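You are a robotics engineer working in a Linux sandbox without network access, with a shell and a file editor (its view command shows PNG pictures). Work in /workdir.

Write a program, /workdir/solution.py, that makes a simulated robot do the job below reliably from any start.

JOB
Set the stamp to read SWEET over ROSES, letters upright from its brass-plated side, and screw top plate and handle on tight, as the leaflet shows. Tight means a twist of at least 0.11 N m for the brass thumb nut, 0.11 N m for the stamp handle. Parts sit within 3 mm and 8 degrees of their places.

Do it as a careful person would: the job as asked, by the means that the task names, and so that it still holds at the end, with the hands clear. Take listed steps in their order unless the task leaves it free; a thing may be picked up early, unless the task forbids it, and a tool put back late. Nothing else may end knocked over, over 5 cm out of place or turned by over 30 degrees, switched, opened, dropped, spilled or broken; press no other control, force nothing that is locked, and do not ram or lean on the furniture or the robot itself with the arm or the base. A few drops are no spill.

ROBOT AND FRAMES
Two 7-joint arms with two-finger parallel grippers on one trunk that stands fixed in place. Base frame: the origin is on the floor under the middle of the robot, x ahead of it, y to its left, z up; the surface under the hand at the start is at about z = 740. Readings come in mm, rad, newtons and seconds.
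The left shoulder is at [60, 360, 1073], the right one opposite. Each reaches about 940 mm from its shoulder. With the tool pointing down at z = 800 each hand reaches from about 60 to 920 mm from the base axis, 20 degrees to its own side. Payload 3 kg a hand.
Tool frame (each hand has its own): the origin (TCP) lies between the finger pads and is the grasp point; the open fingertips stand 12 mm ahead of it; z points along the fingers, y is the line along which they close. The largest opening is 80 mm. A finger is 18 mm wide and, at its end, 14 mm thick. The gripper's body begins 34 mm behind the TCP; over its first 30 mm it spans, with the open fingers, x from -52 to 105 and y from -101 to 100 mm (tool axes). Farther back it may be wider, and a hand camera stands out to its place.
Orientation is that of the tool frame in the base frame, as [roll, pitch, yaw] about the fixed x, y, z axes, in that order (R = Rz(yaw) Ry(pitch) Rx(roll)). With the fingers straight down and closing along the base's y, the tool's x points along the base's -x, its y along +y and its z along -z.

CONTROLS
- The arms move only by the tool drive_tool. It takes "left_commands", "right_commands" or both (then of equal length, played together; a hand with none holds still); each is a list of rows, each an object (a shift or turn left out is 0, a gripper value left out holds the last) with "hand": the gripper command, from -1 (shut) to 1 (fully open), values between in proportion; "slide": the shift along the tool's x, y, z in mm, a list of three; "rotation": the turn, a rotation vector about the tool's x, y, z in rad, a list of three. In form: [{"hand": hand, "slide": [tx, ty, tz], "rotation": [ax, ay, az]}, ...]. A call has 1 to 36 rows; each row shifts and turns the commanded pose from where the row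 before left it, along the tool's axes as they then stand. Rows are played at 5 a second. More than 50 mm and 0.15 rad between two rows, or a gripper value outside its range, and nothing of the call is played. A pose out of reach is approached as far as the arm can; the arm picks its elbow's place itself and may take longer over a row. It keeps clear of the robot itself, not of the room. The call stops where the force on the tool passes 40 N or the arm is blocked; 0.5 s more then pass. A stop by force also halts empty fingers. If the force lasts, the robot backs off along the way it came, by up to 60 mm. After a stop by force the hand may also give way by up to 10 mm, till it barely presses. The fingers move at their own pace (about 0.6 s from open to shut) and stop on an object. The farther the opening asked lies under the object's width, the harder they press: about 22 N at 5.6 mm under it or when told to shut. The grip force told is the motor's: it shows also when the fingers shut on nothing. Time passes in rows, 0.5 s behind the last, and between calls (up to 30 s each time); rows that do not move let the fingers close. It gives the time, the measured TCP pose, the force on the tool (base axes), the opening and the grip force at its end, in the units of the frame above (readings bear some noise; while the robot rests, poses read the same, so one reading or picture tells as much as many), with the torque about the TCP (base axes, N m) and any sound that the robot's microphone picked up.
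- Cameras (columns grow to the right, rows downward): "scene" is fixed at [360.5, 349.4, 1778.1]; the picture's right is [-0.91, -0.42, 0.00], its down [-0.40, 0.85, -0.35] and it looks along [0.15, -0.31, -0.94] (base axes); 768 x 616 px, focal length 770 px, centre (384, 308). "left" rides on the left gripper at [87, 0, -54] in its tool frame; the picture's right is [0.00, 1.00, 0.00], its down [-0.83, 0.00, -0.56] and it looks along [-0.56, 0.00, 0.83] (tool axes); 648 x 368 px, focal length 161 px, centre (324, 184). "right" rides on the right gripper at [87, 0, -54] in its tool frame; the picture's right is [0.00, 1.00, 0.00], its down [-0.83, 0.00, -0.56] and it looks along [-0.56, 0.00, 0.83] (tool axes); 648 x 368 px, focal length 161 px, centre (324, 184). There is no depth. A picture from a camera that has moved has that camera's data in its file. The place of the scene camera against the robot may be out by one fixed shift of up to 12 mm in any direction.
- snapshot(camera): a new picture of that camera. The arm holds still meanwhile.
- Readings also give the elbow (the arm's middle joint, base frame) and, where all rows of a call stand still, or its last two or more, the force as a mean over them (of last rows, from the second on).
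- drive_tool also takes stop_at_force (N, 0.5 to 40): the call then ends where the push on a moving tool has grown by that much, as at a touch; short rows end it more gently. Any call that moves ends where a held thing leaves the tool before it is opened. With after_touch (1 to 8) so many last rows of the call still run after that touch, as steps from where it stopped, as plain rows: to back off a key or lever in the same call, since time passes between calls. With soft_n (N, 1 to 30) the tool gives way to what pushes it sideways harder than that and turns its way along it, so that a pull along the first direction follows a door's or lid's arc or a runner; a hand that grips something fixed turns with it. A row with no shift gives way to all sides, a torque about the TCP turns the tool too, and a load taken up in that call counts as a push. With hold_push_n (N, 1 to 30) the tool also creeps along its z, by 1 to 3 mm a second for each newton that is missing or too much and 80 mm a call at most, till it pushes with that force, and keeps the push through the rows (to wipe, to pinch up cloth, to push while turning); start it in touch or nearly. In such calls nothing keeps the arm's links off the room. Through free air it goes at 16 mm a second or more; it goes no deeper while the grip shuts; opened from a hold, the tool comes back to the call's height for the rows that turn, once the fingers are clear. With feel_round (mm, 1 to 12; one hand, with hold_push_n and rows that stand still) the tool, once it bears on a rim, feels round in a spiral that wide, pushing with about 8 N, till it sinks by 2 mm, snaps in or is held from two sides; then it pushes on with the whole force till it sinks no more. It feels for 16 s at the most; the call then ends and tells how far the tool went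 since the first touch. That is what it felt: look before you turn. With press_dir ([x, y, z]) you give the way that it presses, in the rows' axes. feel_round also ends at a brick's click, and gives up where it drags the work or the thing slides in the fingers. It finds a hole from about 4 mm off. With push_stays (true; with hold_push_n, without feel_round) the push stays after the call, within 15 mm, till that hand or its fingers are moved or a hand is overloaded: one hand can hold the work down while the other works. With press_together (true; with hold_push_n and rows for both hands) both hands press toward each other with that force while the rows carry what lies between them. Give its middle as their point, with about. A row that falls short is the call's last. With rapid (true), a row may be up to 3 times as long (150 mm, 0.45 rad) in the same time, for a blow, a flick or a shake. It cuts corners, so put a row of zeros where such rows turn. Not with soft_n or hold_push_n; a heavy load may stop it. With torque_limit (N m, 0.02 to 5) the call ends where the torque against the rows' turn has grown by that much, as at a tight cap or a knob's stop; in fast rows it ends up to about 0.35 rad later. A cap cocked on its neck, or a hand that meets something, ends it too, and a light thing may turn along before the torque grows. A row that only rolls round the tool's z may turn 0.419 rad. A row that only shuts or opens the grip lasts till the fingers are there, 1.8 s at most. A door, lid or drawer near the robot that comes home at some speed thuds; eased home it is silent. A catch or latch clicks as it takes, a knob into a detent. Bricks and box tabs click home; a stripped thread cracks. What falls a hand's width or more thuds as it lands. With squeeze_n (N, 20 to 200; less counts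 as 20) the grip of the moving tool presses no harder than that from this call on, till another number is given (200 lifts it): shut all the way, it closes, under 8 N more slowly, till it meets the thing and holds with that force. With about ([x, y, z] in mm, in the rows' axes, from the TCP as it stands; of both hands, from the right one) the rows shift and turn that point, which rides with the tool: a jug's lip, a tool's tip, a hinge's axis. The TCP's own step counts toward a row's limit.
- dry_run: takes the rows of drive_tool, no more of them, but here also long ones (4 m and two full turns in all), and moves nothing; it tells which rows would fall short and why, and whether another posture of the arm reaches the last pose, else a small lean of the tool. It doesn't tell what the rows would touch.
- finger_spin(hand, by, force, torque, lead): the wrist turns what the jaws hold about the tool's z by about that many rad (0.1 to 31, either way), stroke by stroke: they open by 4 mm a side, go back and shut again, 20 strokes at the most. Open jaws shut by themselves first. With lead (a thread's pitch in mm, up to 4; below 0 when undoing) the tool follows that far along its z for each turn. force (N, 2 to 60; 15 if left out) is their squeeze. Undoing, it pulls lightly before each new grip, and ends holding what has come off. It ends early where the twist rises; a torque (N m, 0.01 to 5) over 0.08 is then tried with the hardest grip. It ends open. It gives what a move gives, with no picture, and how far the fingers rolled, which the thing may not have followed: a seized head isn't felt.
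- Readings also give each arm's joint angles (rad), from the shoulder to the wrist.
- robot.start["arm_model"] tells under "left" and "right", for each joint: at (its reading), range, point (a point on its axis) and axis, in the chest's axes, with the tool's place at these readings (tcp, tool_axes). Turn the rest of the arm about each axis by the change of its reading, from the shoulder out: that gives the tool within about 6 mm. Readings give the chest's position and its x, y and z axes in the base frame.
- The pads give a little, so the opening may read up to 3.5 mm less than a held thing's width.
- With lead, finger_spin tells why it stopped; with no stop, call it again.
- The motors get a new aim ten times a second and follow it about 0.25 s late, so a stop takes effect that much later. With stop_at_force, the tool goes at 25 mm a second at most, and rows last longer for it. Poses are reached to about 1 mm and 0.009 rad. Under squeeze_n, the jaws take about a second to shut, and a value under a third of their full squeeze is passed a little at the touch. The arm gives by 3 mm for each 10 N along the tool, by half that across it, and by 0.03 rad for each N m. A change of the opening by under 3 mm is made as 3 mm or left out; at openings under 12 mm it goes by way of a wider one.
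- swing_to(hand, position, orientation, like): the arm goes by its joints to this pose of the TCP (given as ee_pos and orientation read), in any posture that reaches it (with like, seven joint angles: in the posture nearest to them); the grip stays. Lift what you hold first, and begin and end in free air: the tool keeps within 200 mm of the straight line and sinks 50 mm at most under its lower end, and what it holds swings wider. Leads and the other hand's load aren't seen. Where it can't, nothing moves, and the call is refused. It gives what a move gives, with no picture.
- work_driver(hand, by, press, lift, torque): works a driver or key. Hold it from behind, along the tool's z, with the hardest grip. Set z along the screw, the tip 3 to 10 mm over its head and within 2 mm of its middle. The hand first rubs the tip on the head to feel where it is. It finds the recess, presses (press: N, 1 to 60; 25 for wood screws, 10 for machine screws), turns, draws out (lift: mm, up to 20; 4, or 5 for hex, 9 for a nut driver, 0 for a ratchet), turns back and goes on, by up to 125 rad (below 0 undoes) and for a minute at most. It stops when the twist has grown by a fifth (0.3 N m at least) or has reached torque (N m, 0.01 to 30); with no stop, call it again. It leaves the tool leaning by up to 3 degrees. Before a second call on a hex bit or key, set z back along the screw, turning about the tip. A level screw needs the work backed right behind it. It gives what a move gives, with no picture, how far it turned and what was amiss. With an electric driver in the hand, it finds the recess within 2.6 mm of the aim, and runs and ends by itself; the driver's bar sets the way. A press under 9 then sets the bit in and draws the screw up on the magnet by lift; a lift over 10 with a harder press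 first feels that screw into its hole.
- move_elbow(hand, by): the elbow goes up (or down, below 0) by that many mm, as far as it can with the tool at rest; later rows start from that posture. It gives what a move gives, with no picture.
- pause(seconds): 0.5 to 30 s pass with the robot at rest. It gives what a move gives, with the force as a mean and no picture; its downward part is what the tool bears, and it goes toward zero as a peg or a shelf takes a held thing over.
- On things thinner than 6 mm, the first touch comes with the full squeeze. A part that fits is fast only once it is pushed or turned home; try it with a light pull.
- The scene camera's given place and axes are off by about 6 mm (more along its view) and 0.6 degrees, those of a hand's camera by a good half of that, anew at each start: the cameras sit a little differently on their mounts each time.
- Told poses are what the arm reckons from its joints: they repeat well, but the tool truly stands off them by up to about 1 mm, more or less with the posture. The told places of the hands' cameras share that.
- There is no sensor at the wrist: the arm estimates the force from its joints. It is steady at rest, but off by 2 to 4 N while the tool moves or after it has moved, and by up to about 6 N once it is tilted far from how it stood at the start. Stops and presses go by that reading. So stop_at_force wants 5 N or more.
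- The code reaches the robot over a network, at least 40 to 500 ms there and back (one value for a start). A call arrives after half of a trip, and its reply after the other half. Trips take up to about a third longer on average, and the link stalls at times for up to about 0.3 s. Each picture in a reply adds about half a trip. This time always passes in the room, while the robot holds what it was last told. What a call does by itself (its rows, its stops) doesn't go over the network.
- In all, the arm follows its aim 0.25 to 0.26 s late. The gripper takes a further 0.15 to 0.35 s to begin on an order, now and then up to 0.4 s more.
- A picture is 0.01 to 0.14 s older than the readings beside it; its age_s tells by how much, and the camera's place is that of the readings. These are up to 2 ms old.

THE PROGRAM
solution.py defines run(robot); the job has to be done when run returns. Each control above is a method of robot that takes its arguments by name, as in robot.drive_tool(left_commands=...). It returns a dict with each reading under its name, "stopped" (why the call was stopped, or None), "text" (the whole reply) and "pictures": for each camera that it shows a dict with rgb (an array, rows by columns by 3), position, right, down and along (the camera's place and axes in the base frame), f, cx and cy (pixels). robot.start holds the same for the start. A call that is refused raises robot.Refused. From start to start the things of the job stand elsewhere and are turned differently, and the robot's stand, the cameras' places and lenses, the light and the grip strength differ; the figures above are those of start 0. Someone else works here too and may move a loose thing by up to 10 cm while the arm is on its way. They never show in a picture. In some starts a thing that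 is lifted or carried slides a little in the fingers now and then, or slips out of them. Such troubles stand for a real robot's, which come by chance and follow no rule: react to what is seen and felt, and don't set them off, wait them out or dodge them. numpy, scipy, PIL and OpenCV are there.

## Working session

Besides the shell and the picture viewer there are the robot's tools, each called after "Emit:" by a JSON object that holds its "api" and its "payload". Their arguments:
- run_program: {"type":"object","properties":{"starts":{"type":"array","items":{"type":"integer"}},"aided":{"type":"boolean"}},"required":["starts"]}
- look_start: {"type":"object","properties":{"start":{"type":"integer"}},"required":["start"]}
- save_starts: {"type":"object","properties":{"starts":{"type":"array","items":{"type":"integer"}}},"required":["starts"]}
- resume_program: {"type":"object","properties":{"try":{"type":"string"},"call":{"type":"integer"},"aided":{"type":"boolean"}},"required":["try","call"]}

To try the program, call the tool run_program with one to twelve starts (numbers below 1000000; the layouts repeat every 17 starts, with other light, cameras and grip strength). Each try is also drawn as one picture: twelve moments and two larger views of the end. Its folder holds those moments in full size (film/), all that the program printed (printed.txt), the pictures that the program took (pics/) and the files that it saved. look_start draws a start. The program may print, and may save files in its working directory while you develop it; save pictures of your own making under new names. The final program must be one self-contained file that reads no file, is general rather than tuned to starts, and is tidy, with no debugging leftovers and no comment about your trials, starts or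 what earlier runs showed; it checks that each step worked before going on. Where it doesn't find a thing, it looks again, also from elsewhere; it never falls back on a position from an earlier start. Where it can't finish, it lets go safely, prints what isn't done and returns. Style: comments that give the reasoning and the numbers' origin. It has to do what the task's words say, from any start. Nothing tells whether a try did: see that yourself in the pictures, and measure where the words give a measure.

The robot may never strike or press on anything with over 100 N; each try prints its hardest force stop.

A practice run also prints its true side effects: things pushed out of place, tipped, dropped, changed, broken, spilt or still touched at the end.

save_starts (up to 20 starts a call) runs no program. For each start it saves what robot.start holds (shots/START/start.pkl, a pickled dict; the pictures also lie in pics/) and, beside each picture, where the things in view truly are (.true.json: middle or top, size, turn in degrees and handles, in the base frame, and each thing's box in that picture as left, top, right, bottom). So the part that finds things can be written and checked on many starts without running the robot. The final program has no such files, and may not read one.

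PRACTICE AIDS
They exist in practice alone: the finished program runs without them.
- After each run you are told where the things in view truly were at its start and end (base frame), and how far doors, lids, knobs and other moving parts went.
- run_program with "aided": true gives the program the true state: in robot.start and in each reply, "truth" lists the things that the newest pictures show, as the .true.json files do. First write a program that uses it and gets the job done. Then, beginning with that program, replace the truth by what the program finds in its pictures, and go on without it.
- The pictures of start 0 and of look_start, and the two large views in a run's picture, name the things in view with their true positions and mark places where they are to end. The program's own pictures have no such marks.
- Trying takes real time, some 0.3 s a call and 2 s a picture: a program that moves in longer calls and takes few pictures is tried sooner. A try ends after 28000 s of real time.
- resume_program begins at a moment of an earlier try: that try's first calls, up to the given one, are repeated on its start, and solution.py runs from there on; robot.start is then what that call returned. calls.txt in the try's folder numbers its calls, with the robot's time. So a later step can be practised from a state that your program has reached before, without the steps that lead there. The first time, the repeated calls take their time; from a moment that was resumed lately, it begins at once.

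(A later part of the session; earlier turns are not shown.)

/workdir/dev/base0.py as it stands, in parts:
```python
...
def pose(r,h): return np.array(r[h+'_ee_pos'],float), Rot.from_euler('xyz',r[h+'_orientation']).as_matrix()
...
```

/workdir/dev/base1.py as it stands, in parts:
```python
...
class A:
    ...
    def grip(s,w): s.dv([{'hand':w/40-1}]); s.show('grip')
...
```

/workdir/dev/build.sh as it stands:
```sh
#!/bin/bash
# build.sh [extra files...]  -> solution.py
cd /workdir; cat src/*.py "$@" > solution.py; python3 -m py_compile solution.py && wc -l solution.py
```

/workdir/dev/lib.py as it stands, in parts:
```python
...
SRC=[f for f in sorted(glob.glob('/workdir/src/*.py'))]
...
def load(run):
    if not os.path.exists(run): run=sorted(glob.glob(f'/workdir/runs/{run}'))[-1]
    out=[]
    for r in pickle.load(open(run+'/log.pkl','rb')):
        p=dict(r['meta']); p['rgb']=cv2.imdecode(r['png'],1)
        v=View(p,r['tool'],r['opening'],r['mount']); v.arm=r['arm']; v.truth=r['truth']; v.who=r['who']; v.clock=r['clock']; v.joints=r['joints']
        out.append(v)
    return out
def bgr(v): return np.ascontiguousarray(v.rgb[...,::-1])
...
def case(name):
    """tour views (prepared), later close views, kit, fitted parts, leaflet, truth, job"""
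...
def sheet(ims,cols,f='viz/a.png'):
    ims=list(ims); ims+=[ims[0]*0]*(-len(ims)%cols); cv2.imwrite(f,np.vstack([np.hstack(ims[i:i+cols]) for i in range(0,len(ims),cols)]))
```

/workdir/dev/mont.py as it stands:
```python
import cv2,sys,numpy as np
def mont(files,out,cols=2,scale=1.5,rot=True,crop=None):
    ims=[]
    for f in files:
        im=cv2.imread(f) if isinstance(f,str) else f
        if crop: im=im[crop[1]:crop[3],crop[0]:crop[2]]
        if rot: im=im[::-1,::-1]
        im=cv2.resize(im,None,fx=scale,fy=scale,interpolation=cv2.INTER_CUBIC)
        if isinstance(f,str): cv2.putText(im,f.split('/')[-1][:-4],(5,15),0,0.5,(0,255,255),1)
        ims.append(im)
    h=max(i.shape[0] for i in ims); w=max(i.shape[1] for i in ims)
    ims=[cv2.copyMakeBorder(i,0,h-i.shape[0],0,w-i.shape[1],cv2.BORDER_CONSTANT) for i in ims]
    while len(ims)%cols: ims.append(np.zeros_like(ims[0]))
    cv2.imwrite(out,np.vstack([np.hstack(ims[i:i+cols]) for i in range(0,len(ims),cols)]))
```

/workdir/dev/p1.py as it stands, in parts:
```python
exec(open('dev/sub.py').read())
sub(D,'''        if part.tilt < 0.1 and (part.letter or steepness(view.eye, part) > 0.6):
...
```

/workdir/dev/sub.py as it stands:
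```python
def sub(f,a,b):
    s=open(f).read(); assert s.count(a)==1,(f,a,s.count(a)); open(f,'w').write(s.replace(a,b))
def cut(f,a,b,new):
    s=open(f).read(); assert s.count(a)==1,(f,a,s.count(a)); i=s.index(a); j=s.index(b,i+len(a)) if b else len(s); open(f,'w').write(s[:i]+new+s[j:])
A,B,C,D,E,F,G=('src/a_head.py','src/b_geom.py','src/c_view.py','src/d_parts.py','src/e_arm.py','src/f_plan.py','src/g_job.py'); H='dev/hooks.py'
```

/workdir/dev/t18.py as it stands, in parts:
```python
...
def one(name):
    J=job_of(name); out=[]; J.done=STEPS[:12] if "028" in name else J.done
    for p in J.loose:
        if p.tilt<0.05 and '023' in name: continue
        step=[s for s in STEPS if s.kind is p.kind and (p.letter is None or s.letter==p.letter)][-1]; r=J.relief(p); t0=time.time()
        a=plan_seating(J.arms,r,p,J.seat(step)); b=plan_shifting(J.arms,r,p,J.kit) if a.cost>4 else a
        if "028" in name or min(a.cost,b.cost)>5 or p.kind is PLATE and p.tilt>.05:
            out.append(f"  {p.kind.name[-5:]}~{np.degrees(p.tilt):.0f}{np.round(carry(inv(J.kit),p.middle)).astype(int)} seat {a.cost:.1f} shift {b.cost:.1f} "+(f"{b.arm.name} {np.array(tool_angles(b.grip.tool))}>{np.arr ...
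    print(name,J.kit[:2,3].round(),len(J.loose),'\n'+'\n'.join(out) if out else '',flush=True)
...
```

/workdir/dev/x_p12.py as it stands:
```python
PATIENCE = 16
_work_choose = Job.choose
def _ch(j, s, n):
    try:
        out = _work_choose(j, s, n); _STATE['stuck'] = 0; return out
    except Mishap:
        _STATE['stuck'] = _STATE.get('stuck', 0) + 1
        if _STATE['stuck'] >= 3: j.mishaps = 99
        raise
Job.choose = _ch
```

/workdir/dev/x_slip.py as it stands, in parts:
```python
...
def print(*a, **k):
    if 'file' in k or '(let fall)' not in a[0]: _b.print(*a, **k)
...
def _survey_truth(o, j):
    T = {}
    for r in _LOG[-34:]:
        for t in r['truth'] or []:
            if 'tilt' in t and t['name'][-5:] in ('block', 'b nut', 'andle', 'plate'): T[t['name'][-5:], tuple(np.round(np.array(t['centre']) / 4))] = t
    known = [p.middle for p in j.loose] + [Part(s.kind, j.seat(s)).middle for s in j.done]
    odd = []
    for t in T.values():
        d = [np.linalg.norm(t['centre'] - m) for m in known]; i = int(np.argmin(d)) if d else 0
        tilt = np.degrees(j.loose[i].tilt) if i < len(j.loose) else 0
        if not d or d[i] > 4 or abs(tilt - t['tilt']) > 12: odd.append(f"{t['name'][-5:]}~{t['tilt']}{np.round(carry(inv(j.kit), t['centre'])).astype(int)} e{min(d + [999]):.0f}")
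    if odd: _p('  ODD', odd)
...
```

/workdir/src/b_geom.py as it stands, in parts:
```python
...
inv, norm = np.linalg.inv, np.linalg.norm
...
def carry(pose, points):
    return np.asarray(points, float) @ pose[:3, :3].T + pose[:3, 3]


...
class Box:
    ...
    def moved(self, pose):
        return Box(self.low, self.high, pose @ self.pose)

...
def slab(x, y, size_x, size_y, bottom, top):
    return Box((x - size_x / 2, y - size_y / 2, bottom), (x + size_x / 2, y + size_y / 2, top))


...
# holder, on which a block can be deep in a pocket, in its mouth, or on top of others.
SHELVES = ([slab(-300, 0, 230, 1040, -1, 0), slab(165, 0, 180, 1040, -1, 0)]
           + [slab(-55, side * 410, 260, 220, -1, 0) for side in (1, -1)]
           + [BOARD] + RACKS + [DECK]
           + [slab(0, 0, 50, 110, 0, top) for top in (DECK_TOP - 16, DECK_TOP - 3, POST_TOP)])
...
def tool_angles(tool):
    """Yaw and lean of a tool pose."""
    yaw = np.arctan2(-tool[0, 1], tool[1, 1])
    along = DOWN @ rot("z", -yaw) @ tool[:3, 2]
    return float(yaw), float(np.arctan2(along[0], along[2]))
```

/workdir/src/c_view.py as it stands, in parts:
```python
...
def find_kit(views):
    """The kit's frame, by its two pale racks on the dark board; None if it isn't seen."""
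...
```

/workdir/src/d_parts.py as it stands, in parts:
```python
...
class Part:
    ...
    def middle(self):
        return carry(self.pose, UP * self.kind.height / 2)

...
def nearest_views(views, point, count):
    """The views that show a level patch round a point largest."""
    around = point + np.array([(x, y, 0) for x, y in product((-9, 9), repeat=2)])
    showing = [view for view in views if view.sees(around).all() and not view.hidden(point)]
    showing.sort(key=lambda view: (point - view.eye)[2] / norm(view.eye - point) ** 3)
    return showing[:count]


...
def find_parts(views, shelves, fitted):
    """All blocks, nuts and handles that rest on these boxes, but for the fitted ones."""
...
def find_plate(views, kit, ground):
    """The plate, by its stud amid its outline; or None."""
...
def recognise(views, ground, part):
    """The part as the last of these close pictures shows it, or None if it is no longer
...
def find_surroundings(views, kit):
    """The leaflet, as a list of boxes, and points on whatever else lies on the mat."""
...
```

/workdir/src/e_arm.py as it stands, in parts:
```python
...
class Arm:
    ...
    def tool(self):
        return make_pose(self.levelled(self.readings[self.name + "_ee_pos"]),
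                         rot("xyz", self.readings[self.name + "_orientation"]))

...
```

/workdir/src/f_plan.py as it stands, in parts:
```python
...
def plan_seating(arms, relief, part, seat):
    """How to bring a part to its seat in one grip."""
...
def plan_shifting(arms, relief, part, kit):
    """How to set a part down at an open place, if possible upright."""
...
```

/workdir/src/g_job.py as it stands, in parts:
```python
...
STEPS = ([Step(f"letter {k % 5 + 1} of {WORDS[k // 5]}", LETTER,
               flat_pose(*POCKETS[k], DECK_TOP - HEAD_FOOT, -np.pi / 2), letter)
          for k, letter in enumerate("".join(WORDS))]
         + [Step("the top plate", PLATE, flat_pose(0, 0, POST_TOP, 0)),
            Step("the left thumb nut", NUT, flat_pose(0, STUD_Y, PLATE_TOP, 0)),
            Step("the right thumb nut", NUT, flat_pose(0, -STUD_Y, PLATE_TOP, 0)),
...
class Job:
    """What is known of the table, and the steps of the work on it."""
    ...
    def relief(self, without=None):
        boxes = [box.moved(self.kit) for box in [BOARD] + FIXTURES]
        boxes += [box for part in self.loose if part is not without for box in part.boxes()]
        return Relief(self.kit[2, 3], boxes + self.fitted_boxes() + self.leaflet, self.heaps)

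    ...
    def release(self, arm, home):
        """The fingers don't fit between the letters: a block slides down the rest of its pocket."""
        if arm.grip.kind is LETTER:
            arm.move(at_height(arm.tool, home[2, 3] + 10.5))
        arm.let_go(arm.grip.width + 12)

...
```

```bash
cd /workdir; sed -i "s#^SRC=.*#SRC=[f for f in sorted(glob.glob(os.environ.get('SRC','/workdir/src')+'/*.py'))]#" dev/lib.py
sed -i 's/Part(s.kind, j.seat(s)).middle/j.seated(s).middle/' dev/x_slip.py; sed -i 's/J.seat(step)/J.seated(step).pose/' dev/t18.py dev/t20.py
cat > dev/t21.py <<'EOF'
# equivalence of two sources: SRC=... t21.py > out
exec(open('dev/lib.py').read())
cv2.setNumThreads(1)
class R: start=pickle.load(open('shots/0/start.pkl','rb'))
def one(name):
    VV,X,kit,fitted,lf,T,j=case(name); J=Job(R); J.kit,J.holder,J.done=kit,j['holder'],STEPS[:j['done']]
    J.leaflet,J.heaps=find_surroundings(VV,kit)
    print('##',name,[b.pose[:3,3].round(1) for b in J.leaflet],len(J.heaps))
    J.loose=find_parts(VV,[s.moved(kit) for s in SHELVES],fitted)
    if j['done']<11: J.loose+=filter(None,[find_plate(VV,kit,J.relief())])
    for p in J.loose:
        step=[s for s in STEPS if s.kind is p.kind and (p.letter is None or s.letter==p.letter)][-1]; r=J.relief(p)
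        seat=J.kit@J.holder@step.seat
        a=plan_seating(J.arms,r,p,seat); b=plan_shifting(J.arms,r,p,J.kit) if a.cost>4 else a
        print(f"  {p.kind.name[-5:]}{p.letter or ''}~{np.degrees(p.tilt):.0f}{np.round(carry(inv(J.kit),p.middle),1)} s{p.score:.2f} seat {a.cost:.2f} shift {b.cost:.2f} "+(f"{b.arm.name} {np.array(tool_angles(b.grip.tool))}>{np.array(tool_angles(b.release))} {b.release[:3,3].round()} w{b.grip.width}" if b.arm else ''),flush=True)
        for v in X:
            if np.linalg.norm((v.tool[:3,3]-p.middle)[:2])<12:
                q=recognise([v],r,p); print('     recog',q and (q.middle.round(1),round(q.score,2),round(q.tilt,2),q.letter))
for n in sys.argv[1:]: one(n)
V=load('027_start120*'); print(find_kit(V[:2])) if V else 0
EOF
ls runs | tail -20; ls runs/027_start120 runs/024_start103
```

```text
026_start92
026_start94
026_start97
027_start120
027_start124
027_start128
028_start70
028_start72
028_start74
028_start76
028_start78
028_start81
029_start70
029_start72
029_start74
029_start81
029_start83
029_start86
029_start88
029_start92
runs/024_start103:
calls.txt
film
film.png
pics
printed.txt
solution.py

runs/027_start120:
calls.txt
film
film.png
pics
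printed.txt
solution.py
```

```bash
cd /workdir; export OMP_NUM_THREADS=1 OPENBLAS_NUM_THREADS=1; sed -i "s/027_start120\*/029_start88/" dev/t21.py
C="026_start86_9999 026_start92_9999 023_start68_714 028_start72_643 029_start70_1093 029_start74_848"
(SRC=/workdir/dev/src_v28 python3 dev/t21.py $C > /tmp/old.txt 2>&1 &) ; timeout 570 python3 dev/t21.py $C > /tmp/new.txt 2>&1; sleep 3; wc -l /tmp/old.txt /tmp/new.txt; diff /tmp/old.txt /tmp/new.txt | cut -c1-170 | head -70
```

```text
  114 /tmp/old.txt
  114 /tmp/new.txt
  228 total
```

```bash
cd /workdir; tail -22 /tmp/new.txt | cut -c1-150; cp -r src dev/src_v29; dev/build.sh dev/hooks.py
```

```text
     recog (array([ 696.7, -195.2,  763. ]), np.float64(0.59), np.float64(0.0), None)
  plate~0[-124.8    0.4   24. ] s0.77 seat 1.11 shift 1.11 right [1.57 0.  ]>[1.57 0.  ] [723. -10. 792.] w58.0
## 023_start68_714 [array([816.3,  53.2, 740. ]), array([816.3,  53.2, 740. ])] 5412
  andle~79[  26.2 -277.4   22. ] s0.89 seat inf shift 2.55 right [-2.58 -0.24]>[0.52 1.14] [ 408. -275.  773.] w28.0
  b nut~0[-75. 289.  16.] s0.77 seat 1.07 shift 1.07 left [-1.05  0.  ]>[-1.57  0.  ] [673. -25. 803.] w18.0
  b nut~0[-201.2  -98.     7. ] s0.80 seat 1.98 shift 1.98 left [3.14 0.  ]>[-1.57  0.  ] [673. -25. 803.] w18.0
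  plate~43[-45.    0.5  33.7] s0.68 seat inf shift 3.10 right [-3.12  0.76]>[-0. -0.] [547.  41. 777.] w5.0
## 028_start72_643 [array([808.1, -64.3, 740. ]), array([808.1, -64.3, 740. ])] 4778
  andle~90[  63.1 -278.1   23. ] s0.90 seat inf shift 2.92 right [ 0.2  -0.62]>[0.52 0.95] [ 410. -274.  773.] w28.0
  b nut~0[97.  69.5  7. ] s0.74 seat inf shift 8.88 left [-2.62  0.4 ]>[-1.05  0.4 ] [418. -17. 763.] w18.0
## 029_start70_1093 [array([861.9,   4.5, 740. ]), array([861.9,   4.5, 740. ])] 4642
  andle~79[-245.2  -75.1   13. ] s0.81 seat inf shift 1.22 right [ 1.58 -0.24]>[0.52 1.14] [ 402. -199.  771.] w28.0
  b nut~90[ -7.  -49.2  52. ] s0.26 seat inf shift 4.73 left [-0.79 -0.4 ]>[-0.52  0.67] [410. 194. 758.] w18.0
     recog (array([ 713.4, -105.2,  790.3]), np.float64(0.4), np.float64(0.0), None)
## 029_start74_848 [array([900.7, 128.2, 740. ]), array([900.7, 128.2, 740. ])] 4745
  andle~90[-106.3 -115.9   23. ] s0.91 seat inf shift 1.56 left [-3.1 -0.4]>[-0.52  1.1 ] [462. 239. 773.] w28.0
  b nut~0[-17.5  92.2  16. ] s0.69 seat 10.32 shift 1.96 left [1.57 0.4 ]>[-1.05  0.4 ] [401. -42. 757.] w18.0
     recog None
[[  1.    -0.01   0.   673.38]
 [  0.01   1.     0.    40.39]
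 [  0.     0.     1.   737.76]
 [  0.     0.     0.     1.  ]]
2327 solution.py
```

```bash
cd /workdir; dev/build.sh dev/hooks.py dev/x_slip.py dev/x_p12.py; cat dev/falls.sh dev/res.py; python3 -c "import solution"; rm -f trace.txt
```

```text
2378 solution.py
#!/bin/bash
# falls.sh RUNGLOB : compact story of every fall
for d in /workdir/runs/$1; do echo "## $(basename $d)"; grep "LET FALL\|MISHAP\|ODD\|plan \|survey" $d/trace.txt | python3 -c "
import sys,re
out=[];on=0;n=0
for l in sys.stdin:
    c=l[1:].split()[0]
    if 'LET FALL' in l: out.append('\n'+c+' FALL '+l.split('FALL ')[1].split(' at')[0]+':'); on=1; n=0
    elif 'MISHAP' in l and 'let fall' not in l:
        m=l.split('MISHAP in ')[1].strip()
        if 'slipped' in m: out.append('\n'+c+' SLIP '+m.split()[2]+':'); on=1; n=0
        elif n<${2:-6}: out.append('!'+c+' '+m.split(' ',1)[1][:34]+'!'); on=1; n+=1
    elif n>=${2:-6}: pass
    elif 'ODD' in l and on: out.append('ODD'+l.split('ODD')[1].strip().replace('\'','').replace('  ',' ')); n+=1
    elif 'plan' in l and on:
        m=re.search(r'plan (\w+) (\w+) .*?tilt (\S+) (\w+) cost (\S+)',l); s=f'{m[1]}~{m[3]}({m[5]})'
        if not out or out[-1]!=s: out.append(s)
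        if m[1]=='seat': on=0
print(' '.join(out).strip())
"; done
# res.py RUN CALL : builds solution.py that resumes with the job state of the last step start <= CALL
import sys,pickle,base64,os
run,call=sys.argv[1],int(sys.argv[2]); J=pickle.load(open(f'runs/{run}/jobs.pkl','rb')); k=max(c for c in J if c<=call)
open('/tmp/res.py','w').write(f'''
_J = _pickle.loads(__import__("base64").b64decode({base64.b64encode(pickle.dumps(J[k]))!r}))
_init0, _survey0 = Job.__init__, Job.survey
def _init(j, robot):
    _init0(j, robot); _N[0] = {k}
    j.kit, j.holder, j.heaps, j.leaflet = _J["kit"], _J["holder"], _J["heaps"], [Box(*b) for b in _J["leaflet"]]
    j.loose = [Part({{k.name: k for k in (LETTER, NUT, HANDLE, PLATE)}}[n], p, 1, l) for n, p, l in _J["loose"]]; j.done = STEPS[:_J["done"]]
    for a, m, z in zip(j.arms, _J["mounts"], _J["zeros"]): a.mount, a.zero = m, z
def _skip(j, *a): Job.survey = _survey0
Job.__init__, Job.survey = _init, _skip
_start0 = _Robot.__init__
def _start(s, r):
    _start0(s, r); s.start = dict(r.start)
    for h in ("left", "right"): s.start.update({{k: v for k, v in r.drive_tool(**{{h + "_commands": [{{}}]}}).items() if k.startswith(h)}})
_Robot.__init__ = _start
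''')
os.system('dev/build.sh dev/hooks.py /tmp/res.py '+' '.join(sys.argv[3:])); print('resume at',k)
```

Emit:
{"api": "run_program", "payload": {"starts": [70,74,76,78,94,97], "aided": true}}

```text
start 70: the program ran to its end; ended at 3002 s after 1509 calls; force stops 0; side effects: none; picture: runs/030_start70/film.png
truly, at the start (base frame, mm): letter block middle [456.0, -238.0, 756.0], turned 96.0 degrees; letter block middle [561.0, 150.0, 765.0], turned 3.0 degrees; letter block middle [767.0, -380.0, 749.0], turned -36.0 degrees; letter block middle [613.0, 116.0, 765.0], turned -180.0 degrees; letter block middle [599.0, 75.0, 765.0], turned 92.0 degrees; letter block middle [595.0, -290.0, 765.0], turned 167.0 degrees; letter block middle [518.0, -210.0, 756.0], turned -21.0 degrees; letter block middle [790.0, 100.0, 765.0], turned -16.0 degrees; letter block middle [648.0, -268.0, 765.0], turned -178.0 degrees; letter block middle [778.0, -172.0, 765.0], turned 73.0 degrees; clear top plate middle [613.0, -116.0, 763.0], turned 83.0 degrees; brass thumb nut middle [559.0, 230.0, 756.0], turned -21.0 degrees; brass thumb nut middle [746.0, 298.0, 747.0], turned 57.0 degrees; stamp handle middle [476.0, -134.0, 753.0], turned -9.0 degrees; stamp project board middle [667.0, -60.0, 748.0], turned -90.0 degrees; stamp holder middle [722.0, -60.0, 773.0], turned -90.0 degrees
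truly, at the end (base frame, mm): letter block middle [706.0, -59.0, 767.0], turned -90.0 degrees; letter block middle [740.0, -37.0, 767.0], turned -90.0 degrees; letter block middle [740.0, -81.0, 767.0], turned -90.0 degrees; letter block middle [740.0, -59.0, 767.0], turned -91.0 degrees; letter block middle [739.0, -104.0, 767.0], turned -90.0 degrees; letter block middle [706.0, -15.0, 767.0], turned -90.0 degrees; letter block middle [706.0, -37.0, 767.0], turned -90.0 degrees; letter block middle [706.0, -103.0, 767.0], turned -90.0 degrees; letter block middle [706.0, -81.0, 767.0], turned -91.0 degrees; letter block middle [740.0, -15.0, 767.0], turned -90.0 degrees; clear top plate middle [724.0, -58.0, 790.0], turned -90.0 degrees; brass thumb nut middle [723.0, 8.0, 796.0], turned -6.0 degrees; brass thumb nut middle [723.0, -126.0, 796.0], turned -108.0 degrees; stamp handle middle [278.0, 55.0, 753.0], turned 70.0 degrees; floral cloth middle [794.0, -575.0, 766.0], its own corners [[838.0, -619.0, 740.0], [747.0, -714.0, 759.0], [663.0, -495.0, 740.0], [809.0, -394.0, 740.0]], 29% lying open
At the handle: its part was not found.
At the handle: its part was not found.
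At the handle: its part was not found.
Not done: the handle.

start 74: the program ran to its end; ended at 3258 s after 1562 calls; force stops 0; side effects: none; picture: runs/030_start74/film.png
truly, at the start (base frame, mm): letter block middle [591.0, -89.0, 765.0], turned 97.0 degrees; letter block middle [682.0, 375.0, 765.0], turned -45.0 degrees; letter block middle [839.0, 56.0, 765.0], turned 4.0 degrees; letter block middle [723.0, 411.0, 765.0], turned -119.0 degrees; letter block middle [730.0, 503.0, 756.0], turned -87.0 degrees; letter block middle [836.0, -11.0, 765.0], turned 4.0 degrees; letter block middle [544.0, 38.0, 756.0], turned -28.0 degrees; letter block middle [662.0, 243.0, 765.0], turned 63.0 degrees; letter block middle [840.0, -130.0, 765.0], turned -151.0 degrees; letter block middle [546.0, 301.0, 749.0], turned -170.0 degrees; clear top plate middle [647.0, 140.0, 764.0], turned -90.0 degrees; brass thumb nut middle [621.0, 421.0, 756.0], turned 126.0 degrees; brass thumb nut middle [684.0, 316.0, 756.0], turned 149.0 degrees; stamp handle middle [665.0, 24.0, 763.0], turned 93.0 degrees; stamp project board middle [717.0, 140.0, 748.0], turned -90.0 degrees; stamp holder middle [772.0, 140.0, 773.0], turned -90.0 degrees
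truly, at the end (base frame, mm): letter block middle [755.0, 96.0, 767.0], turned -90.0 degrees; letter block middle [790.0, 161.0, 767.0], turned -91.0 degrees; letter block middle [789.0, 118.0, 767.0], turned -91.0 degrees; letter block middle [789.0, 139.0, 767.0], turned -91.0 degrees; letter block middle [789.0, 95.0, 767.0], turned -91.0 degrees; letter block middle [756.0, 183.0, 767.0], turned -90.0 degrees; letter block middle [756.0, 162.0, 767.0], turned -90.0 degrees; letter block middle [790.0, 183.0, 767.0], turned -91.0 degrees; letter block middle [755.0, 118.0, 767.0], turned -91.0 degrees; letter block middle [756.0, 139.0, 767.0], turned -90.0 degrees; clear top plate middle [773.0, 140.0, 790.0], turned -90.0 degrees; brass thumb nut middle [772.0, 73.0, 796.0], turned 71.0 degrees; brass thumb nut middle [773.0, 207.0, 796.0], turned -118.0 degrees; stamp handle middle [773.0, 140.0, 810.0], turned -136.0 degrees; blue t-shirt middle [588.0, -819.0, 742.0], its own corners (two of the hem, then the upper outer ends) [[333.0, -691.0, 742.0], [385.0, -1020.0, 742.0], [741.0, -1050.0, 743.0], [662.0, -552.0, 743.0]], the middle of its top edge [788.0, -787.0, 742.0], 100% lying open; floral cloth middle [844.0, -375.0, 766.0], its own corners [[887.0, -420.0, 740.0], [797.0, -514.0, 758.0], [712.0, -295.0, 740.0], [859.0, -193.0, 740.0]], 29% lying open
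At letter 4 of ROSES: the block is not where it was.
The stamp is set and screwed tight.

start 76: the program ran to its end; ended at 1584 s after 881 calls; force stops 0; side effects: none; picture: runs/030_start76/film.png
truly, at the start (base frame, mm): letter block middle [548.0, -262.0, 765.0], turned -39.0 degrees; letter block middle [585.0, 107.0, 765.0], turned 149.0 degrees; letter block middle [783.0, -300.0, 765.0], turned 150.0 degrees; letter block middle [647.0, 354.0, 756.0], turned -162.0 degrees; letter block middle [556.0, 258.0, 765.0], turned -168.0 degrees; letter block middle [817.0, -197.0, 756.0], turned 28.0 degrees; letter block middle [779.0, -125.0, 765.0], turned -108.0 degrees; letter block middle [602.0, 204.0, 765.0], turned 171.0 degrees; letter block middle [698.0, -296.0, 765.0], turned 107.0 degrees; letter block middle [593.0, 241.0, 765.0], turned 124.0 degrees; clear top plate middle [597.0, -10.0, 764.0], turned -90.0 degrees; brass thumb nut middle [787.0, 165.0, 756.0], turned 114.0 degrees; brass thumb nut middle [539.0, -128.0, 756.0], turned 57.0 degrees; stamp handle middle [496.0, 117.0, 753.0], turned -171.0 degrees; stamp project board middle [667.0, -10.0, 748.0], turned -90.0 degrees; stamp holder middle [722.0, -10.0, 773.0], turned -90.0 degrees
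truly, at the end (base frame, mm): letter block middle [739.0, 34.0, 767.0], turned -89.0 degrees; letter block middle [738.0, 12.0, 767.0], turned -90.0 degrees; letter block middle [739.0, -11.0, 767.0], turned -91.0 degrees; letter block middle [705.0, -33.0, 767.0], turned -90.0 degrees; letter block middle [739.0, -54.0, 767.0], turned -90.0 degrees; letter block middle [705.0, 34.0, 767.0], turned -90.0 degrees; letter block middle [705.0, 11.0, 767.0], turned -91.0 degrees; letter block middle [705.0, -11.0, 767.0], turned -89.0 degrees; letter block middle [738.0, -32.0, 767.0], turned -90.0 degrees; letter block middle [705.0, -55.0, 767.0], turned -90.0 degrees; clear top plate middle [636.0, -16.0, 756.0], turned -90.0 degrees; brass thumb nut middle [787.0, 165.0, 756.0], turned 114.0 degrees; brass thumb nut middle [539.0, -128.0, 756.0], turned 57.0 degrees; stamp handle middle [496.0, 117.0, 753.0], turned -171.0 degrees; floral cloth middle [794.0, -525.0, 766.0], its own corners [[838.0, -569.0, 740.0], [747.0, -663.0, 758.0], [662.0, -445.0, 740.0], [809.0, -343.0, 740.0]], 29% lying open
At the top plate: its part was not found.
At the top plate: the top plate is not where it was.
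At the top plate: its part was not found.
At the top plate: its part was not found.
At the top plate: its part was not found.
Not done: the top plate, the left thumb nut, the right thumb nut, the handle.

start 78: the program ran to its end; ended at 2675 s after 1239 calls; force stops 0; side effects: none; picture: runs/030_start78/film.png
truly, at the start (base frame, mm): letter block middle [741.0, -239.0, 765.0], turned 40.0 degrees; letter block middle [653.0, 209.0, 765.0], turned -13.0 degrees; letter block middle [467.0, -203.0, 749.0], turned 34.0 degrees; letter block middle [555.0, 202.0, 765.0], turned -68.0 degrees; letter block middle [709.0, 302.0, 756.0], turned 174.0 degrees; letter block middle [459.0, -296.0, 749.0], turned 157.0 degrees; letter block middle [599.0, -151.0, 765.0], turned -1.0 degrees; letter block middle [506.0, 109.0, 765.0], turned 166.0 degrees; letter block middle [597.0, -196.0, 765.0], turned 54.0 degrees; letter block middle [619.0, 44.0, 765.0], turned -107.0 degrees; clear top plate middle [547.0, -60.0, 764.0], turned -90.0 degrees; brass thumb nut middle [609.0, 225.0, 756.0], turned -107.0 degrees; brass thumb nut middle [450.0, -135.0, 747.0], turned 99.0 degrees; stamp handle middle [408.0, 71.0, 753.0], turned -7.0 degrees; stamp holder middle [672.0, -60.0, 773.0], turned -90.0 degrees; stamp project board middle [617.0, -60.0, 748.0], turned -90.0 degrees
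truly, at the end (base frame, mm): letter block middle [654.0, -104.0, 767.0], turned -91.0 degrees; letter block middle [689.0, -38.0, 767.0], turned -91.0 degrees; letter block middle [654.0, -82.0, 767.0], turned -91.0 degrees; letter block middle [689.0, -60.0, 767.0], turned -91.0 degrees; letter block middle [688.0, -104.0, 767.0], turned -91.0 degrees; letter block middle [656.0, -16.0, 767.0], turned -91.0 degrees; letter block middle [656.0, -38.0, 767.0], turned -91.0 degrees; letter block middle [689.0, -16.0, 767.0], turned -91.0 degrees; letter block middle [688.0, -82.0, 767.0], turned -91.0 degrees; letter block middle [655.0, -60.0, 767.0], turned -90.0 degrees; clear top plate middle [672.0, -60.0, 790.0], turned -91.0 degrees; brass thumb nut middle [673.0, 7.0, 796.0], turned -117.0 degrees; brass thumb nut middle [671.0, -127.0, 796.0], turned 130.0 degrees; stamp handle middle [672.0, -60.0, 810.0], turned 164.0 degrees; floral cloth middle [744.0, -575.0, 766.0], its own corners [[788.0, -619.0, 740.0], [697.0, -713.0, 758.0], [613.0, -495.0, 740.0], [759.0, -393.0, 740.0]], 29% lying open
The stamp is set and screwed tight.

start 94: the program ran to its end; ended at 3280 s after 1591 calls; force stops 0; side effects: none; picture: runs/030_start94/film.png
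truly, at the start (base frame, mm): letter block middle [908.0, -245.0, 756.0], turned 20.0 degrees; letter block middle [609.0, 335.0, 749.0], turned 150.0 degrees; letter block middle [776.0, -301.0, 765.0], turned -32.0 degrees; letter block middle [632.0, 187.0, 765.0], turned 75.0 degrees; letter block middle [778.0, 264.0, 765.0], turned -24.0 degrees; letter block middle [502.0, -230.0, 756.0], turned 25.0 degrees; letter block middle [640.0, -128.0, 765.0], turned -116.0 degrees; letter block middle [744.0, -116.0, 765.0], turned 0.0 degrees; letter block middle [783.0, -86.0, 765.0], turned 99.0 degrees; letter block middle [694.0, 259.0, 765.0], turned -172.0 degrees; clear top plate middle [622.0, 20.0, 762.0], turned 89.0 degrees; brass thumb nut middle [635.0, 270.0, 756.0], turned -174.0 degrees; brass thumb nut middle [787.0, 102.0, 756.0], turned 47.0 degrees; stamp handle middle [579.0, -239.0, 763.0], turned -159.0 degrees; stamp holder middle [722.0, -10.0, 773.0], turned -90.0 degrees; stamp project board middle [667.0, -10.0, 748.0], turned -90.0 degrees
truly, at the end (base frame, mm): letter block middle [705.0, -53.0, 767.0], turned -89.0 degrees; letter block middle [738.0, 13.0, 767.0], turned -90.0 degrees; letter block middle [738.0, -9.0, 767.0], turned -90.0 degrees; letter block middle [705.0, -31.0, 767.0], turned -90.0 degrees; letter block middle [739.0, -53.0, 767.0], turned -90.0 degrees; letter block middle [705.0, 35.0, 767.0], turned -90.0 degrees; letter block middle [704.0, 13.0, 767.0], turned -89.0 degrees; letter block middle [705.0, -9.0, 767.0], turned -89.0 degrees; letter block middle [739.0, -31.0, 767.0], turned -89.0 degrees; letter block middle [738.0, 35.0, 767.0], turned -90.0 degrees; clear top plate middle [722.0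, -9.0, 790.0], turned 90.0 degrees; brass thumb nut middle [721.0, 58.0, 796.0], turned 123.0 degrees; brass thumb nut middle [722.0, -76.0, 796.0], turned 31.0 degrees; stamp handle middle [722.0, -9.0, 810.0], turned 141.0 degrees; floral cloth middle [794.0, -525.0, 766.0], its own corners [[838.0, -569.0, 740.0], [747.0, -663.0, 758.0], [662.0, -445.0, 740.0], [809.0, -343.0, 740.0]], 29% lying open
The stamp is set and screwed tight.

start 97: the program ran to its end; ended at 3048 s after 1366 calls; force stops 0; side effects: none; picture: runs/030_start97/film.png
truly, at the start (base frame, mm): letter block middle [575.0, -190.0, 765.0], turned -66.0 degrees; letter block middle [740.0, 295.0, 765.0], turned -114.0 degrees; letter block middle [607.0, -17.0, 765.0], turned 10.0 degrees; letter block middle [561.0, 279.0, 765.0], turned -153.0 degrees; letter block middle [515.0, 384.0, 765.0], turned 105.0 degrees; letter block middle [585.0, -120.0, 765.0], turned -35.0 degrees; letter block middle [453.0, 13.0, 749.0], turned -101.0 degrees; letter block middle [643.0, 360.0, 765.0], turned -54.0 degrees; letter block middle [540.0, -29.0, 765.0], turned -89.0 degrees; letter block middle [698.0, 382.0, 765.0], turned -167.0 degrees; clear top plate middle [547.0, 90.0, 764.0], turned -90.0 degrees; brass thumb nut middle [465.0, 189.0, 747.0], turned -98.0 degrees; brass thumb nut middle [604.0, 421.0, 747.0], turned -76.0 degrees; stamp handle middle [535.0, -89.0, 763.0], turned 104.0 degrees; stamp holder middle [672.0, 90.0, 773.0], turned -90.0 degrees; stamp project board middle [617.0, 90.0, 748.0], turned -90.0 degrees
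truly, at the end (base frame, mm): letter block middle [656.0, 47.0, 767.0], turned -90.0 degrees; letter block middle [690.0, 113.0, 767.0], turned -90.0 degrees; letter block middle [690.0, 68.0, 767.0], turned -90.0 degrees; letter block middle [656.0, 69.0, 767.0], turned -90.0 degrees; letter block middle [690.0, 46.0, 767.0], turned -89.0 degrees; letter block middle [656.0, 134.0, 767.0], turned -90.0 degrees; letter block middle [656.0, 113.0, 767.0], turned -90.0 degrees; letter block middle [690.0, 135.0, 767.0], turned -89.0 degrees; letter block middle [690.0, 90.0, 767.0], turned -90.0 degrees; letter block middle [656.0, 91.0, 767.0], turned -90.0 degrees; clear top plate middle [672.0, 91.0, 790.0], turned -89.0 degrees; brass thumb nut middle [673.0, 23.0, 796.0], turned -68.0 degrees; brass thumb nut middle [672.0, 157.0, 796.0], turned -58.0 degrees; stamp handle middle [672.0, 91.0, 810.0], turned 44.0 degrees; floral cloth middle [744.0, -425.0, 766.0], its own corners [[787.0, -470.0, 740.0], [697.0, -564.0, 758.0], [612.0, -345.0, 740.0], [759.0, -243.0, 740.0]], 29% lying open; blue t-shirt middle [488.0, -869.0, 742.0], its own corners (two of the hem, then the upper outer ends) [[233.0, -741.0, 742.0], [285.0, -1070.0, 742.0], [641.0, -1100.0, 743.0], [562.0, -602.0, 743.0]], the middle of its top edge [688.0, -837.0, 742.0], 100% lying open
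At letter 1 of SWEET: the block slipped out of the fingers.
The stamp is set and screwed tight.
```

```bash
cd /workdir; dev/falls.sh '030_start7[06]' 8; grep -n "LET FALL top" -A14 runs/030_start76/trace.txt | cut -c1-260 | head -50
```

```text
## 030_start70
114 FALL block: seat~0.0(1.3) 
441 FALL top plate: SHIFT~0.6(2.4) 
524 FALL top plate: SHIFT~0.2(0.7) seat~0.0(1.0) 
655 FALL thumb nut: seat~0.0(1.1) 
745 FALL thumb nut: seat~0.0(1.1) 
833 FALL thumb nut: seat~0.0(1.2) 
928 FALL thumb nut: SHIFT~0.0(4.2) seat~0.0(1.1) 
1207 FALL handle: SHIFT~1.4(1.0) 
1289 FALL handle: ODD[andle~79[-445 114  13] e434] !1361 its part was not found! ODD[andle~79[-445 114  13] e434] !1433 its part was not found! ODD[andle~79[-445 114  13] e434] !1506 its part was not found!
## 030_start76
70 FALL block: seat~0.0(1.7) 
332 FALL block: seat~0.0(1.2) 
486 FALL top plate: ODD[plate~164[-86 -6 16] e70] !563 its part was not found! ODD[plate~164[-86 -6 16] e70] seat~0.2(1.6) !643 the top plate is not where it was! ODD[plate~164[-87 -6 16] e70] !721 its part was not found! ODD[plate~164[-86 -6 16] e70] !798 its part was not found!
126:[486  850.3] !!! LET FALL top plate at row 8 of 9 [721.9 -11.3 841.6]
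127-[486  850.3] !!! MISHAP in do (let fall)
128-[516  894.1]      * swing_to left None [] [398.4, 247.9, 930.1] 80.0 [-0.323, -0.417, 0.719]
129-[563  959.3] survey [722.49  -9.75 740.  ] ['handl~1.4[497 116]', 'thumb[787 165]', 'thumb[ 540 -128]'] [array([-1.88,  1.42, -2.3 ]), array([ 3.46,  0.62, -0.15])]
130-[563  959.3]   ODD ['plate~164[-86  -6  16] e70']
131-[563  959.3] ==  the top plate 
132-[563  959.3] !!! MISHAP in choose its part was not found
133-[593 1036.2]      * swing_to left None [] [395.0, 267.3, 929.8] 80.0 [-0.332, -0.438, 0.684]
134-[631 1092.4]      * swing_to right None [] [395.7, -288.3, 930.9] 78.5 [-0.372, -0.454, 0.667]
135-[641 1105.9] survey [722.36  -9.62 740.  ] ['handl~1.4[497 117]', 'thumb[787 166]', 'thumb[ 540 -127]', 'top p~0.2[719 -75]'] [array([-1.83,  1.04, -2.14]), array([ 3.42,  0.51, -0.13])]
136-[641 1105.9]   ODD ['plate~164[-86  -6  16] e70']
137-[641 1105.9] ==  the top plate 
138-[641 1105.9]   plan seat None [719. -75. 803.] tilt 0.2 right cost 1.6 [1.57 0.17] > [1.57 0.  ] [722. -10.] 58.0 76.0
139-[643 1139.5]   recog #194 None 1 dz 0.10 T:block [-14.26  20.16 -35.9 ] tilt 0
140-[643 1139.5] !!! MISHAP in confirm the top plate is not where it was
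```

View /workdir/runs/030_start76/film.png

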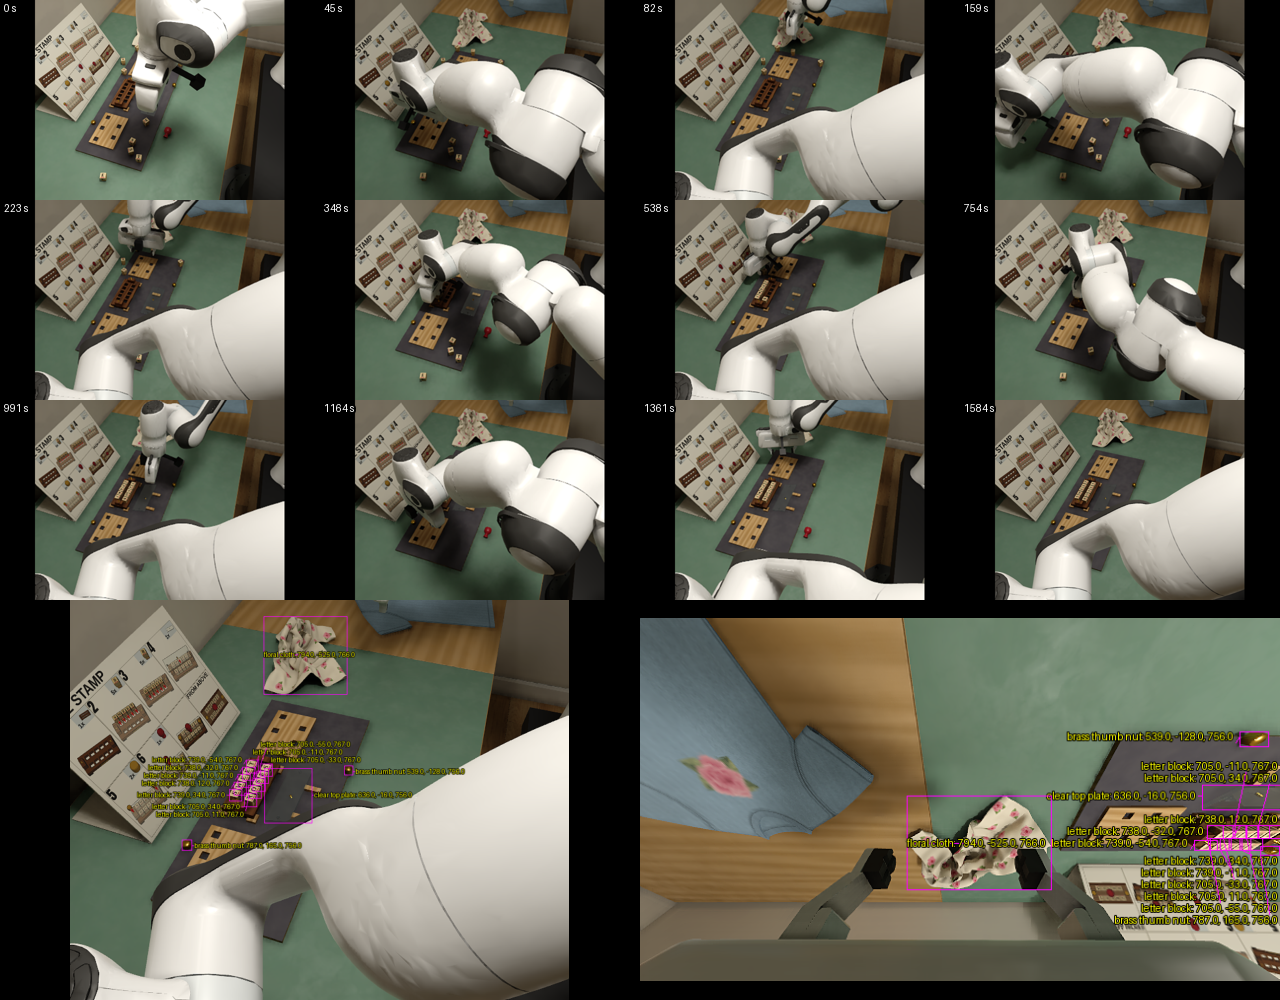

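```bash
cd /workdir; export OMP_NUM_THREADS=1 OPENBLAS_NUM_THREADS=1; cat dev/cutlog.py; python3 dev/cutlog.py 030_start70:1361 030_start70:1433 030_start76:563 030_start76:641; cat > /tmp/t.py <<'EOF'
exec(open('dev/lib.py').read())
VV,X,kit,fitted,lf,T,j=case('030_start70_1361')
t=[t for t in T if t['name'][-5:]=='andle'][0]; c=np.array(t['centre'])
near=nearest_views(VV,c,4); print([ (v.arm,round(norm(v.eye-c))) for v in near])
sheet([bgr(v) for v in near],2)
EOF
python3 /tmp/t.py
```

```text
# cutlog.py RUN CALL NAME : stores the tour that ends at CALL (or the last one before it) with job state and truth
exec(open('dev/lib.py').read())
def store(run,call,name=None):
    d=glob.glob(f'/workdir/runs/{run}')[0]; L=pickle.load(open(d+'/log.pkl','rb')); J=pickle.load(open(d+'/jobs.pkl','rb'))
    hi=max(i for i,r in enumerate(L) if r['call']<=call and 'tour' in r['who'])+1; lo=hi-1
    while 'tour' in L[lo-1]['who'] and not(L[lo]['arm']=='left' and L[lo-1]['arm']=='right'): lo-=1
    j=J[min(k for k in J if k>=L[hi-1]['call'])]; ex=[]
    for r in L[hi:]:
        if 'tour' in r['who']: break
        ex.append(r)
    os.makedirs('dev/cases',exist_ok=True); pickle.dump((L[lo:hi],ex[:60],j),open(f'dev/cases/{name or run+"_"+str(call)}.pkl','wb')); print(run,call,lo,hi,len(ex))
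if __name__=='__main__':
    for a in sys.argv[1:]: store(a.split(':')[0],int(a.split(':')[1]))
030_start70 1361 369 403 0
030_start70 1433 403 437 0
030_start76 563 126 160 0
030_start76 641 160 194 1
[('right', 282), ('left', 314), ('right', 492), ('left', 495)]
```

View /workdir/viz/a.png

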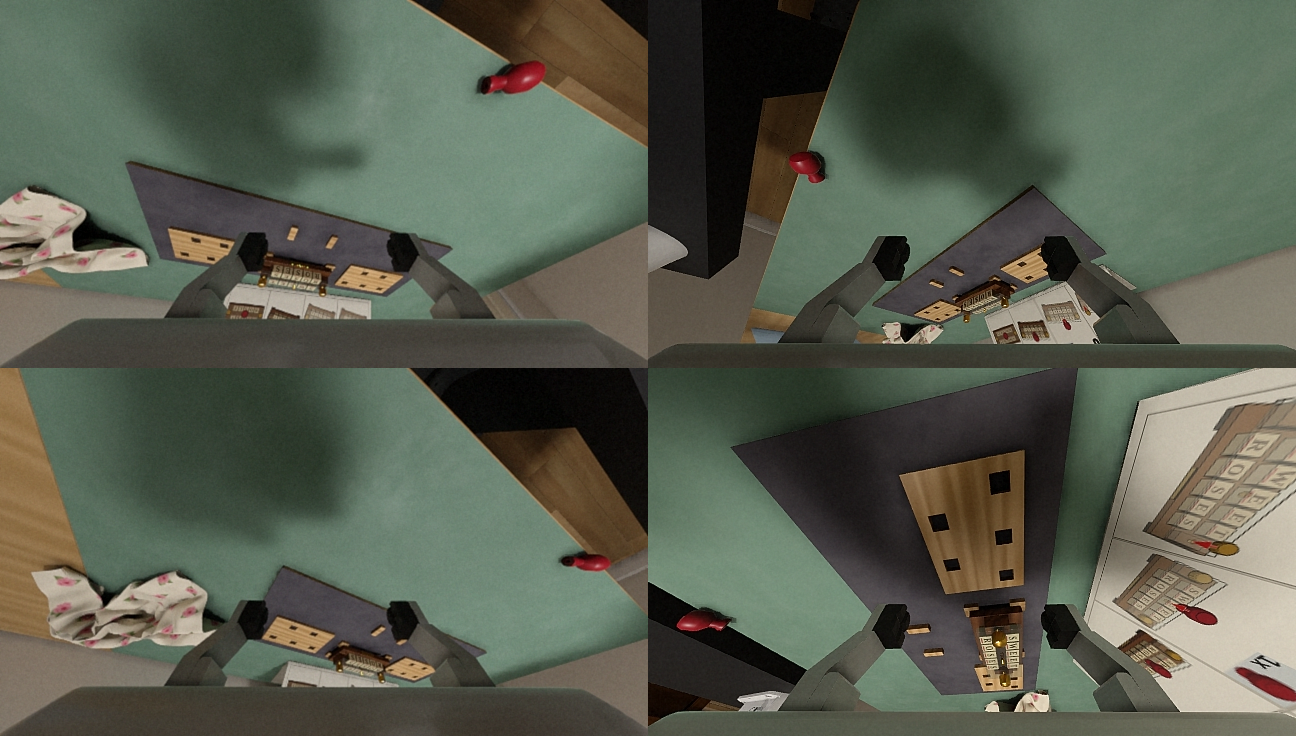

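```bash
cd /workdir; export OMP_NUM_THREADS=1 OPENBLAS_NUM_THREADS=1; python3 - <<'EOF'
exec(open('dev/sub.py').read())
sub(B,"slab(-300, 0, 230, 1040, -1, 0)","slab(-320, 0, 270, 1040, -1, 0)")
EOF
(python3 dev/t21.py 030_start70_1361 030_start70_1433 029_start70_1093 029_start74_848 > /tmp/a.txt 2>&1 &); python3 dev/t21.py 030_start76_563 030_start76_641 028_start72_643 023_start68_714 2>&1 | cut -c1-150; sleep 10; cut -c1-150 /tmp/a.txt
```

```text
## 030_start76_563 [array([862.5, -33.7, 740. ]), array([862.5, -33.7, 740. ])] 5214
  andle~79[-225.8  126.3   13. ] s0.81 seat inf shift 2.10 right [ 1.54 -0.24]>[0.52 1.14] [ 408. -275.  773.] w28.0
  b nut~0[ 64.6 175.   16. ] s0.71 seat 2.90 shift 2.90 left [-0.  0.]>[-1.57  0.  ] [722. -77. 803.] w18.0
  b nut~0[-182.8 -118.1   16. ] s0.82 seat 1.06 shift 1.06 right [1.05 0.  ]>[1.05 0.  ] [722. -77. 803.] w18.0
## 030_start76_641 [array([862.4, -33.5, 740. ]), array([862.4, -33.5, 740. ])] 5564
  andle~79[-225.4  126.3   13. ] s0.83 seat inf shift 2.10 right [ 1.54 -0.24]>[0.52 1.14] [ 408. -275.  773.] w28.0
  b nut~0[ 64.4 175.1  16. ] s0.70 seat 2.87 shift 2.87 left [-0.  0.]>[-1.57  0.  ] [722. -77. 803.] w18.0
  b nut~0[-182.6 -117.7   16. ] s0.82 seat 1.06 shift 1.06 right [1.05 0.  ]>[1.05 0.  ] [722. -77. 803.] w18.0
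  block~73[-468.4  318.1   -1.1] s0.39 seat inf shift inf 
  block~76[-466.8  365.7    3.7] s0.40 seat inf shift 2.37 right [ 1.52 -0.24]>[-0.    1.02] [ 410. -280.  768.] w19.0
  plate~10[ -3.2 -65.5  62.9] s0.27 seat 1.65 shift 1.65 right [1.57 0.17]>[ 1.57 -0.  ] [722. -10. 793.] w58.0
     recog None
## 028_start72_643 [array([808.1, -64.3, 740. ]), array([808.1, -64.3, 740. ])] 4778
  andle~90[  63.1 -278.1   23. ] s0.90 seat inf shift 2.92 right [ 0.2  -0.62]>[0.52 0.95] [ 410. -274.  773.] w28.0
  b nut~0[97.  69.5  7. ] s0.74 seat inf shift 8.88 left [-2.62  0.4 ]>[-1.05  0.4 ] [418. -17. 763.] w18.0
## 023_start68_714 [array([816.3,  53.2, 740. ]), array([816.3,  53.2, 740. ])] 5412
  andle~79[  26.2 -277.4   22. ] s0.89 seat inf shift 2.55 right [-2.58 -0.24]>[0.52 1.14] [ 408. -275.  773.] w28.0
  b nut~0[-75. 289.  16.] s0.77 seat 1.07 shift 1.07 left [-1.05  0.  ]>[-1.57  0.  ] [673. -25. 803.] w18.0
  b nut~0[-201.2  -98.     7. ] s0.80 seat 1.98 shift 1.98 left [3.14 0.  ]>[-1.57  0.  ] [673. -25. 803.] w18.0
  plate~43[-45.    0.5  33.7] s0.68 seat inf shift 3.10 right [-3.12  0.76]>[-0. -0.] [547.  41. 777.] w5.0
[[  1.    -0.01   0.   673.38]
 [  0.01   1.     0.    40.39]
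 [  0.     0.     1.   737.76]
 [  0.     0.     0.     1.  ]]
## 030_start70_1361 [array([862.6,   4.9, 740. ]), array([862.6,   4.9, 740. ])] 4962
  andle~79[-445.5  115.5   13. ] s0.78 seat inf shift 1.13 right [2.18 0.7 ]>[-2.62 -0.68] [403. -38. 774.] w28.0
  block~0[-466.5 -103.7   16. ] s0.45 seat inf shift 0.70 left [-1.56  0.24]>[-1.05  0.24] [ 401. -121.  773.] w19.0
  block~0[-469.8 -157.8   16. ] s0.45 seat inf shift 0.71 left [-0.93  0.12]>[-1.05  0.12] [460. -81. 772.] w19.0
## 030_start70_1433 [array([862.7,   5. , 740. ]), array([862.7,   5. , 740. ])] 5012
  andle~79[-445.8  115.2   13. ] s0.79 seat inf shift 1.76 right [2.22 0.52]>[-2.62 -0.72] [401. -39. 775.] w28.0
  block~90[-477.    38.3    9.5] s0.33 seat inf shift 1.00 right [ 3.14 -0.52]>[0.52 1.05] [ 406. -196.  766.] w19.0
  block~90[-477.   192.8    9.5] s0.48 seat inf shift 1.53 right [ 3.06 -0.52]>[0.52 1.05] [ 410. -194.  766.] w19.0
## 029_start70_1093 [array([861.9,   4.5, 740. ]), array([861.9,   4.5, 740. ])] 4642
  andle~79[-245.3  -75.3   13. ] s0.81 seat inf shift 1.22 right [ 1.58 -0.24]>[0.52 1.14] [ 402. -199.  771.] w28.0
  b nut~90[ -7.  -49.2  52. ] s0.26 seat inf shift 4.73 left [-0.79 -0.4 ]>[-0.52  0.67] [410. 194. 758.] w18.0
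     recog (array([ 713.4, -105.2,  790.3]), np.float64(0.4), np.float64(0.0), None)
  block~0[-465.8 -110.4   16. ] s0.45 seat inf shift 0.70 left [-1.45  0.24]>[-1.05  0.24] [ 381. -121.  773.] w19.0
## 029_start74_848 [array([900.7, 128.2, 740. ]), array([900.7, 128.2, 740. ])] 4745
  andle~90[-106.3 -115.9   23. ] s0.91 seat inf shift 1.56 left [-3.1 -0.4]>[-0.52  1.1 ] [462. 239. 773.] w28.0
  b nut~0[-17.5  92.2  16. ] s0.69 seat 10.32 shift 1.96 left [1.57 0.4 ]>[-1.05  0.4 ] [401. -42. 757.] w18.0
     recog None
  block~0[-465.9  255.1   16. ] s0.48 seat inf shift 0.79 left [-0.03  0.52]>[-0.52  0.52] [463. 159. 774.] w19.0
  block~90[-475.3  124.4    9.5] s0.35 seat inf shift 0.96 right [ 3.1  -0.52]>[0.52 1.05] [ 406. -196.  766.] w19.0
[[  1.    -0.01   0.   673.38]
 [  0.01   1.     0.    40.39]
 [  0.     0.     1.   737.76]
 [  0.     0.     0.     1.  ]]
```

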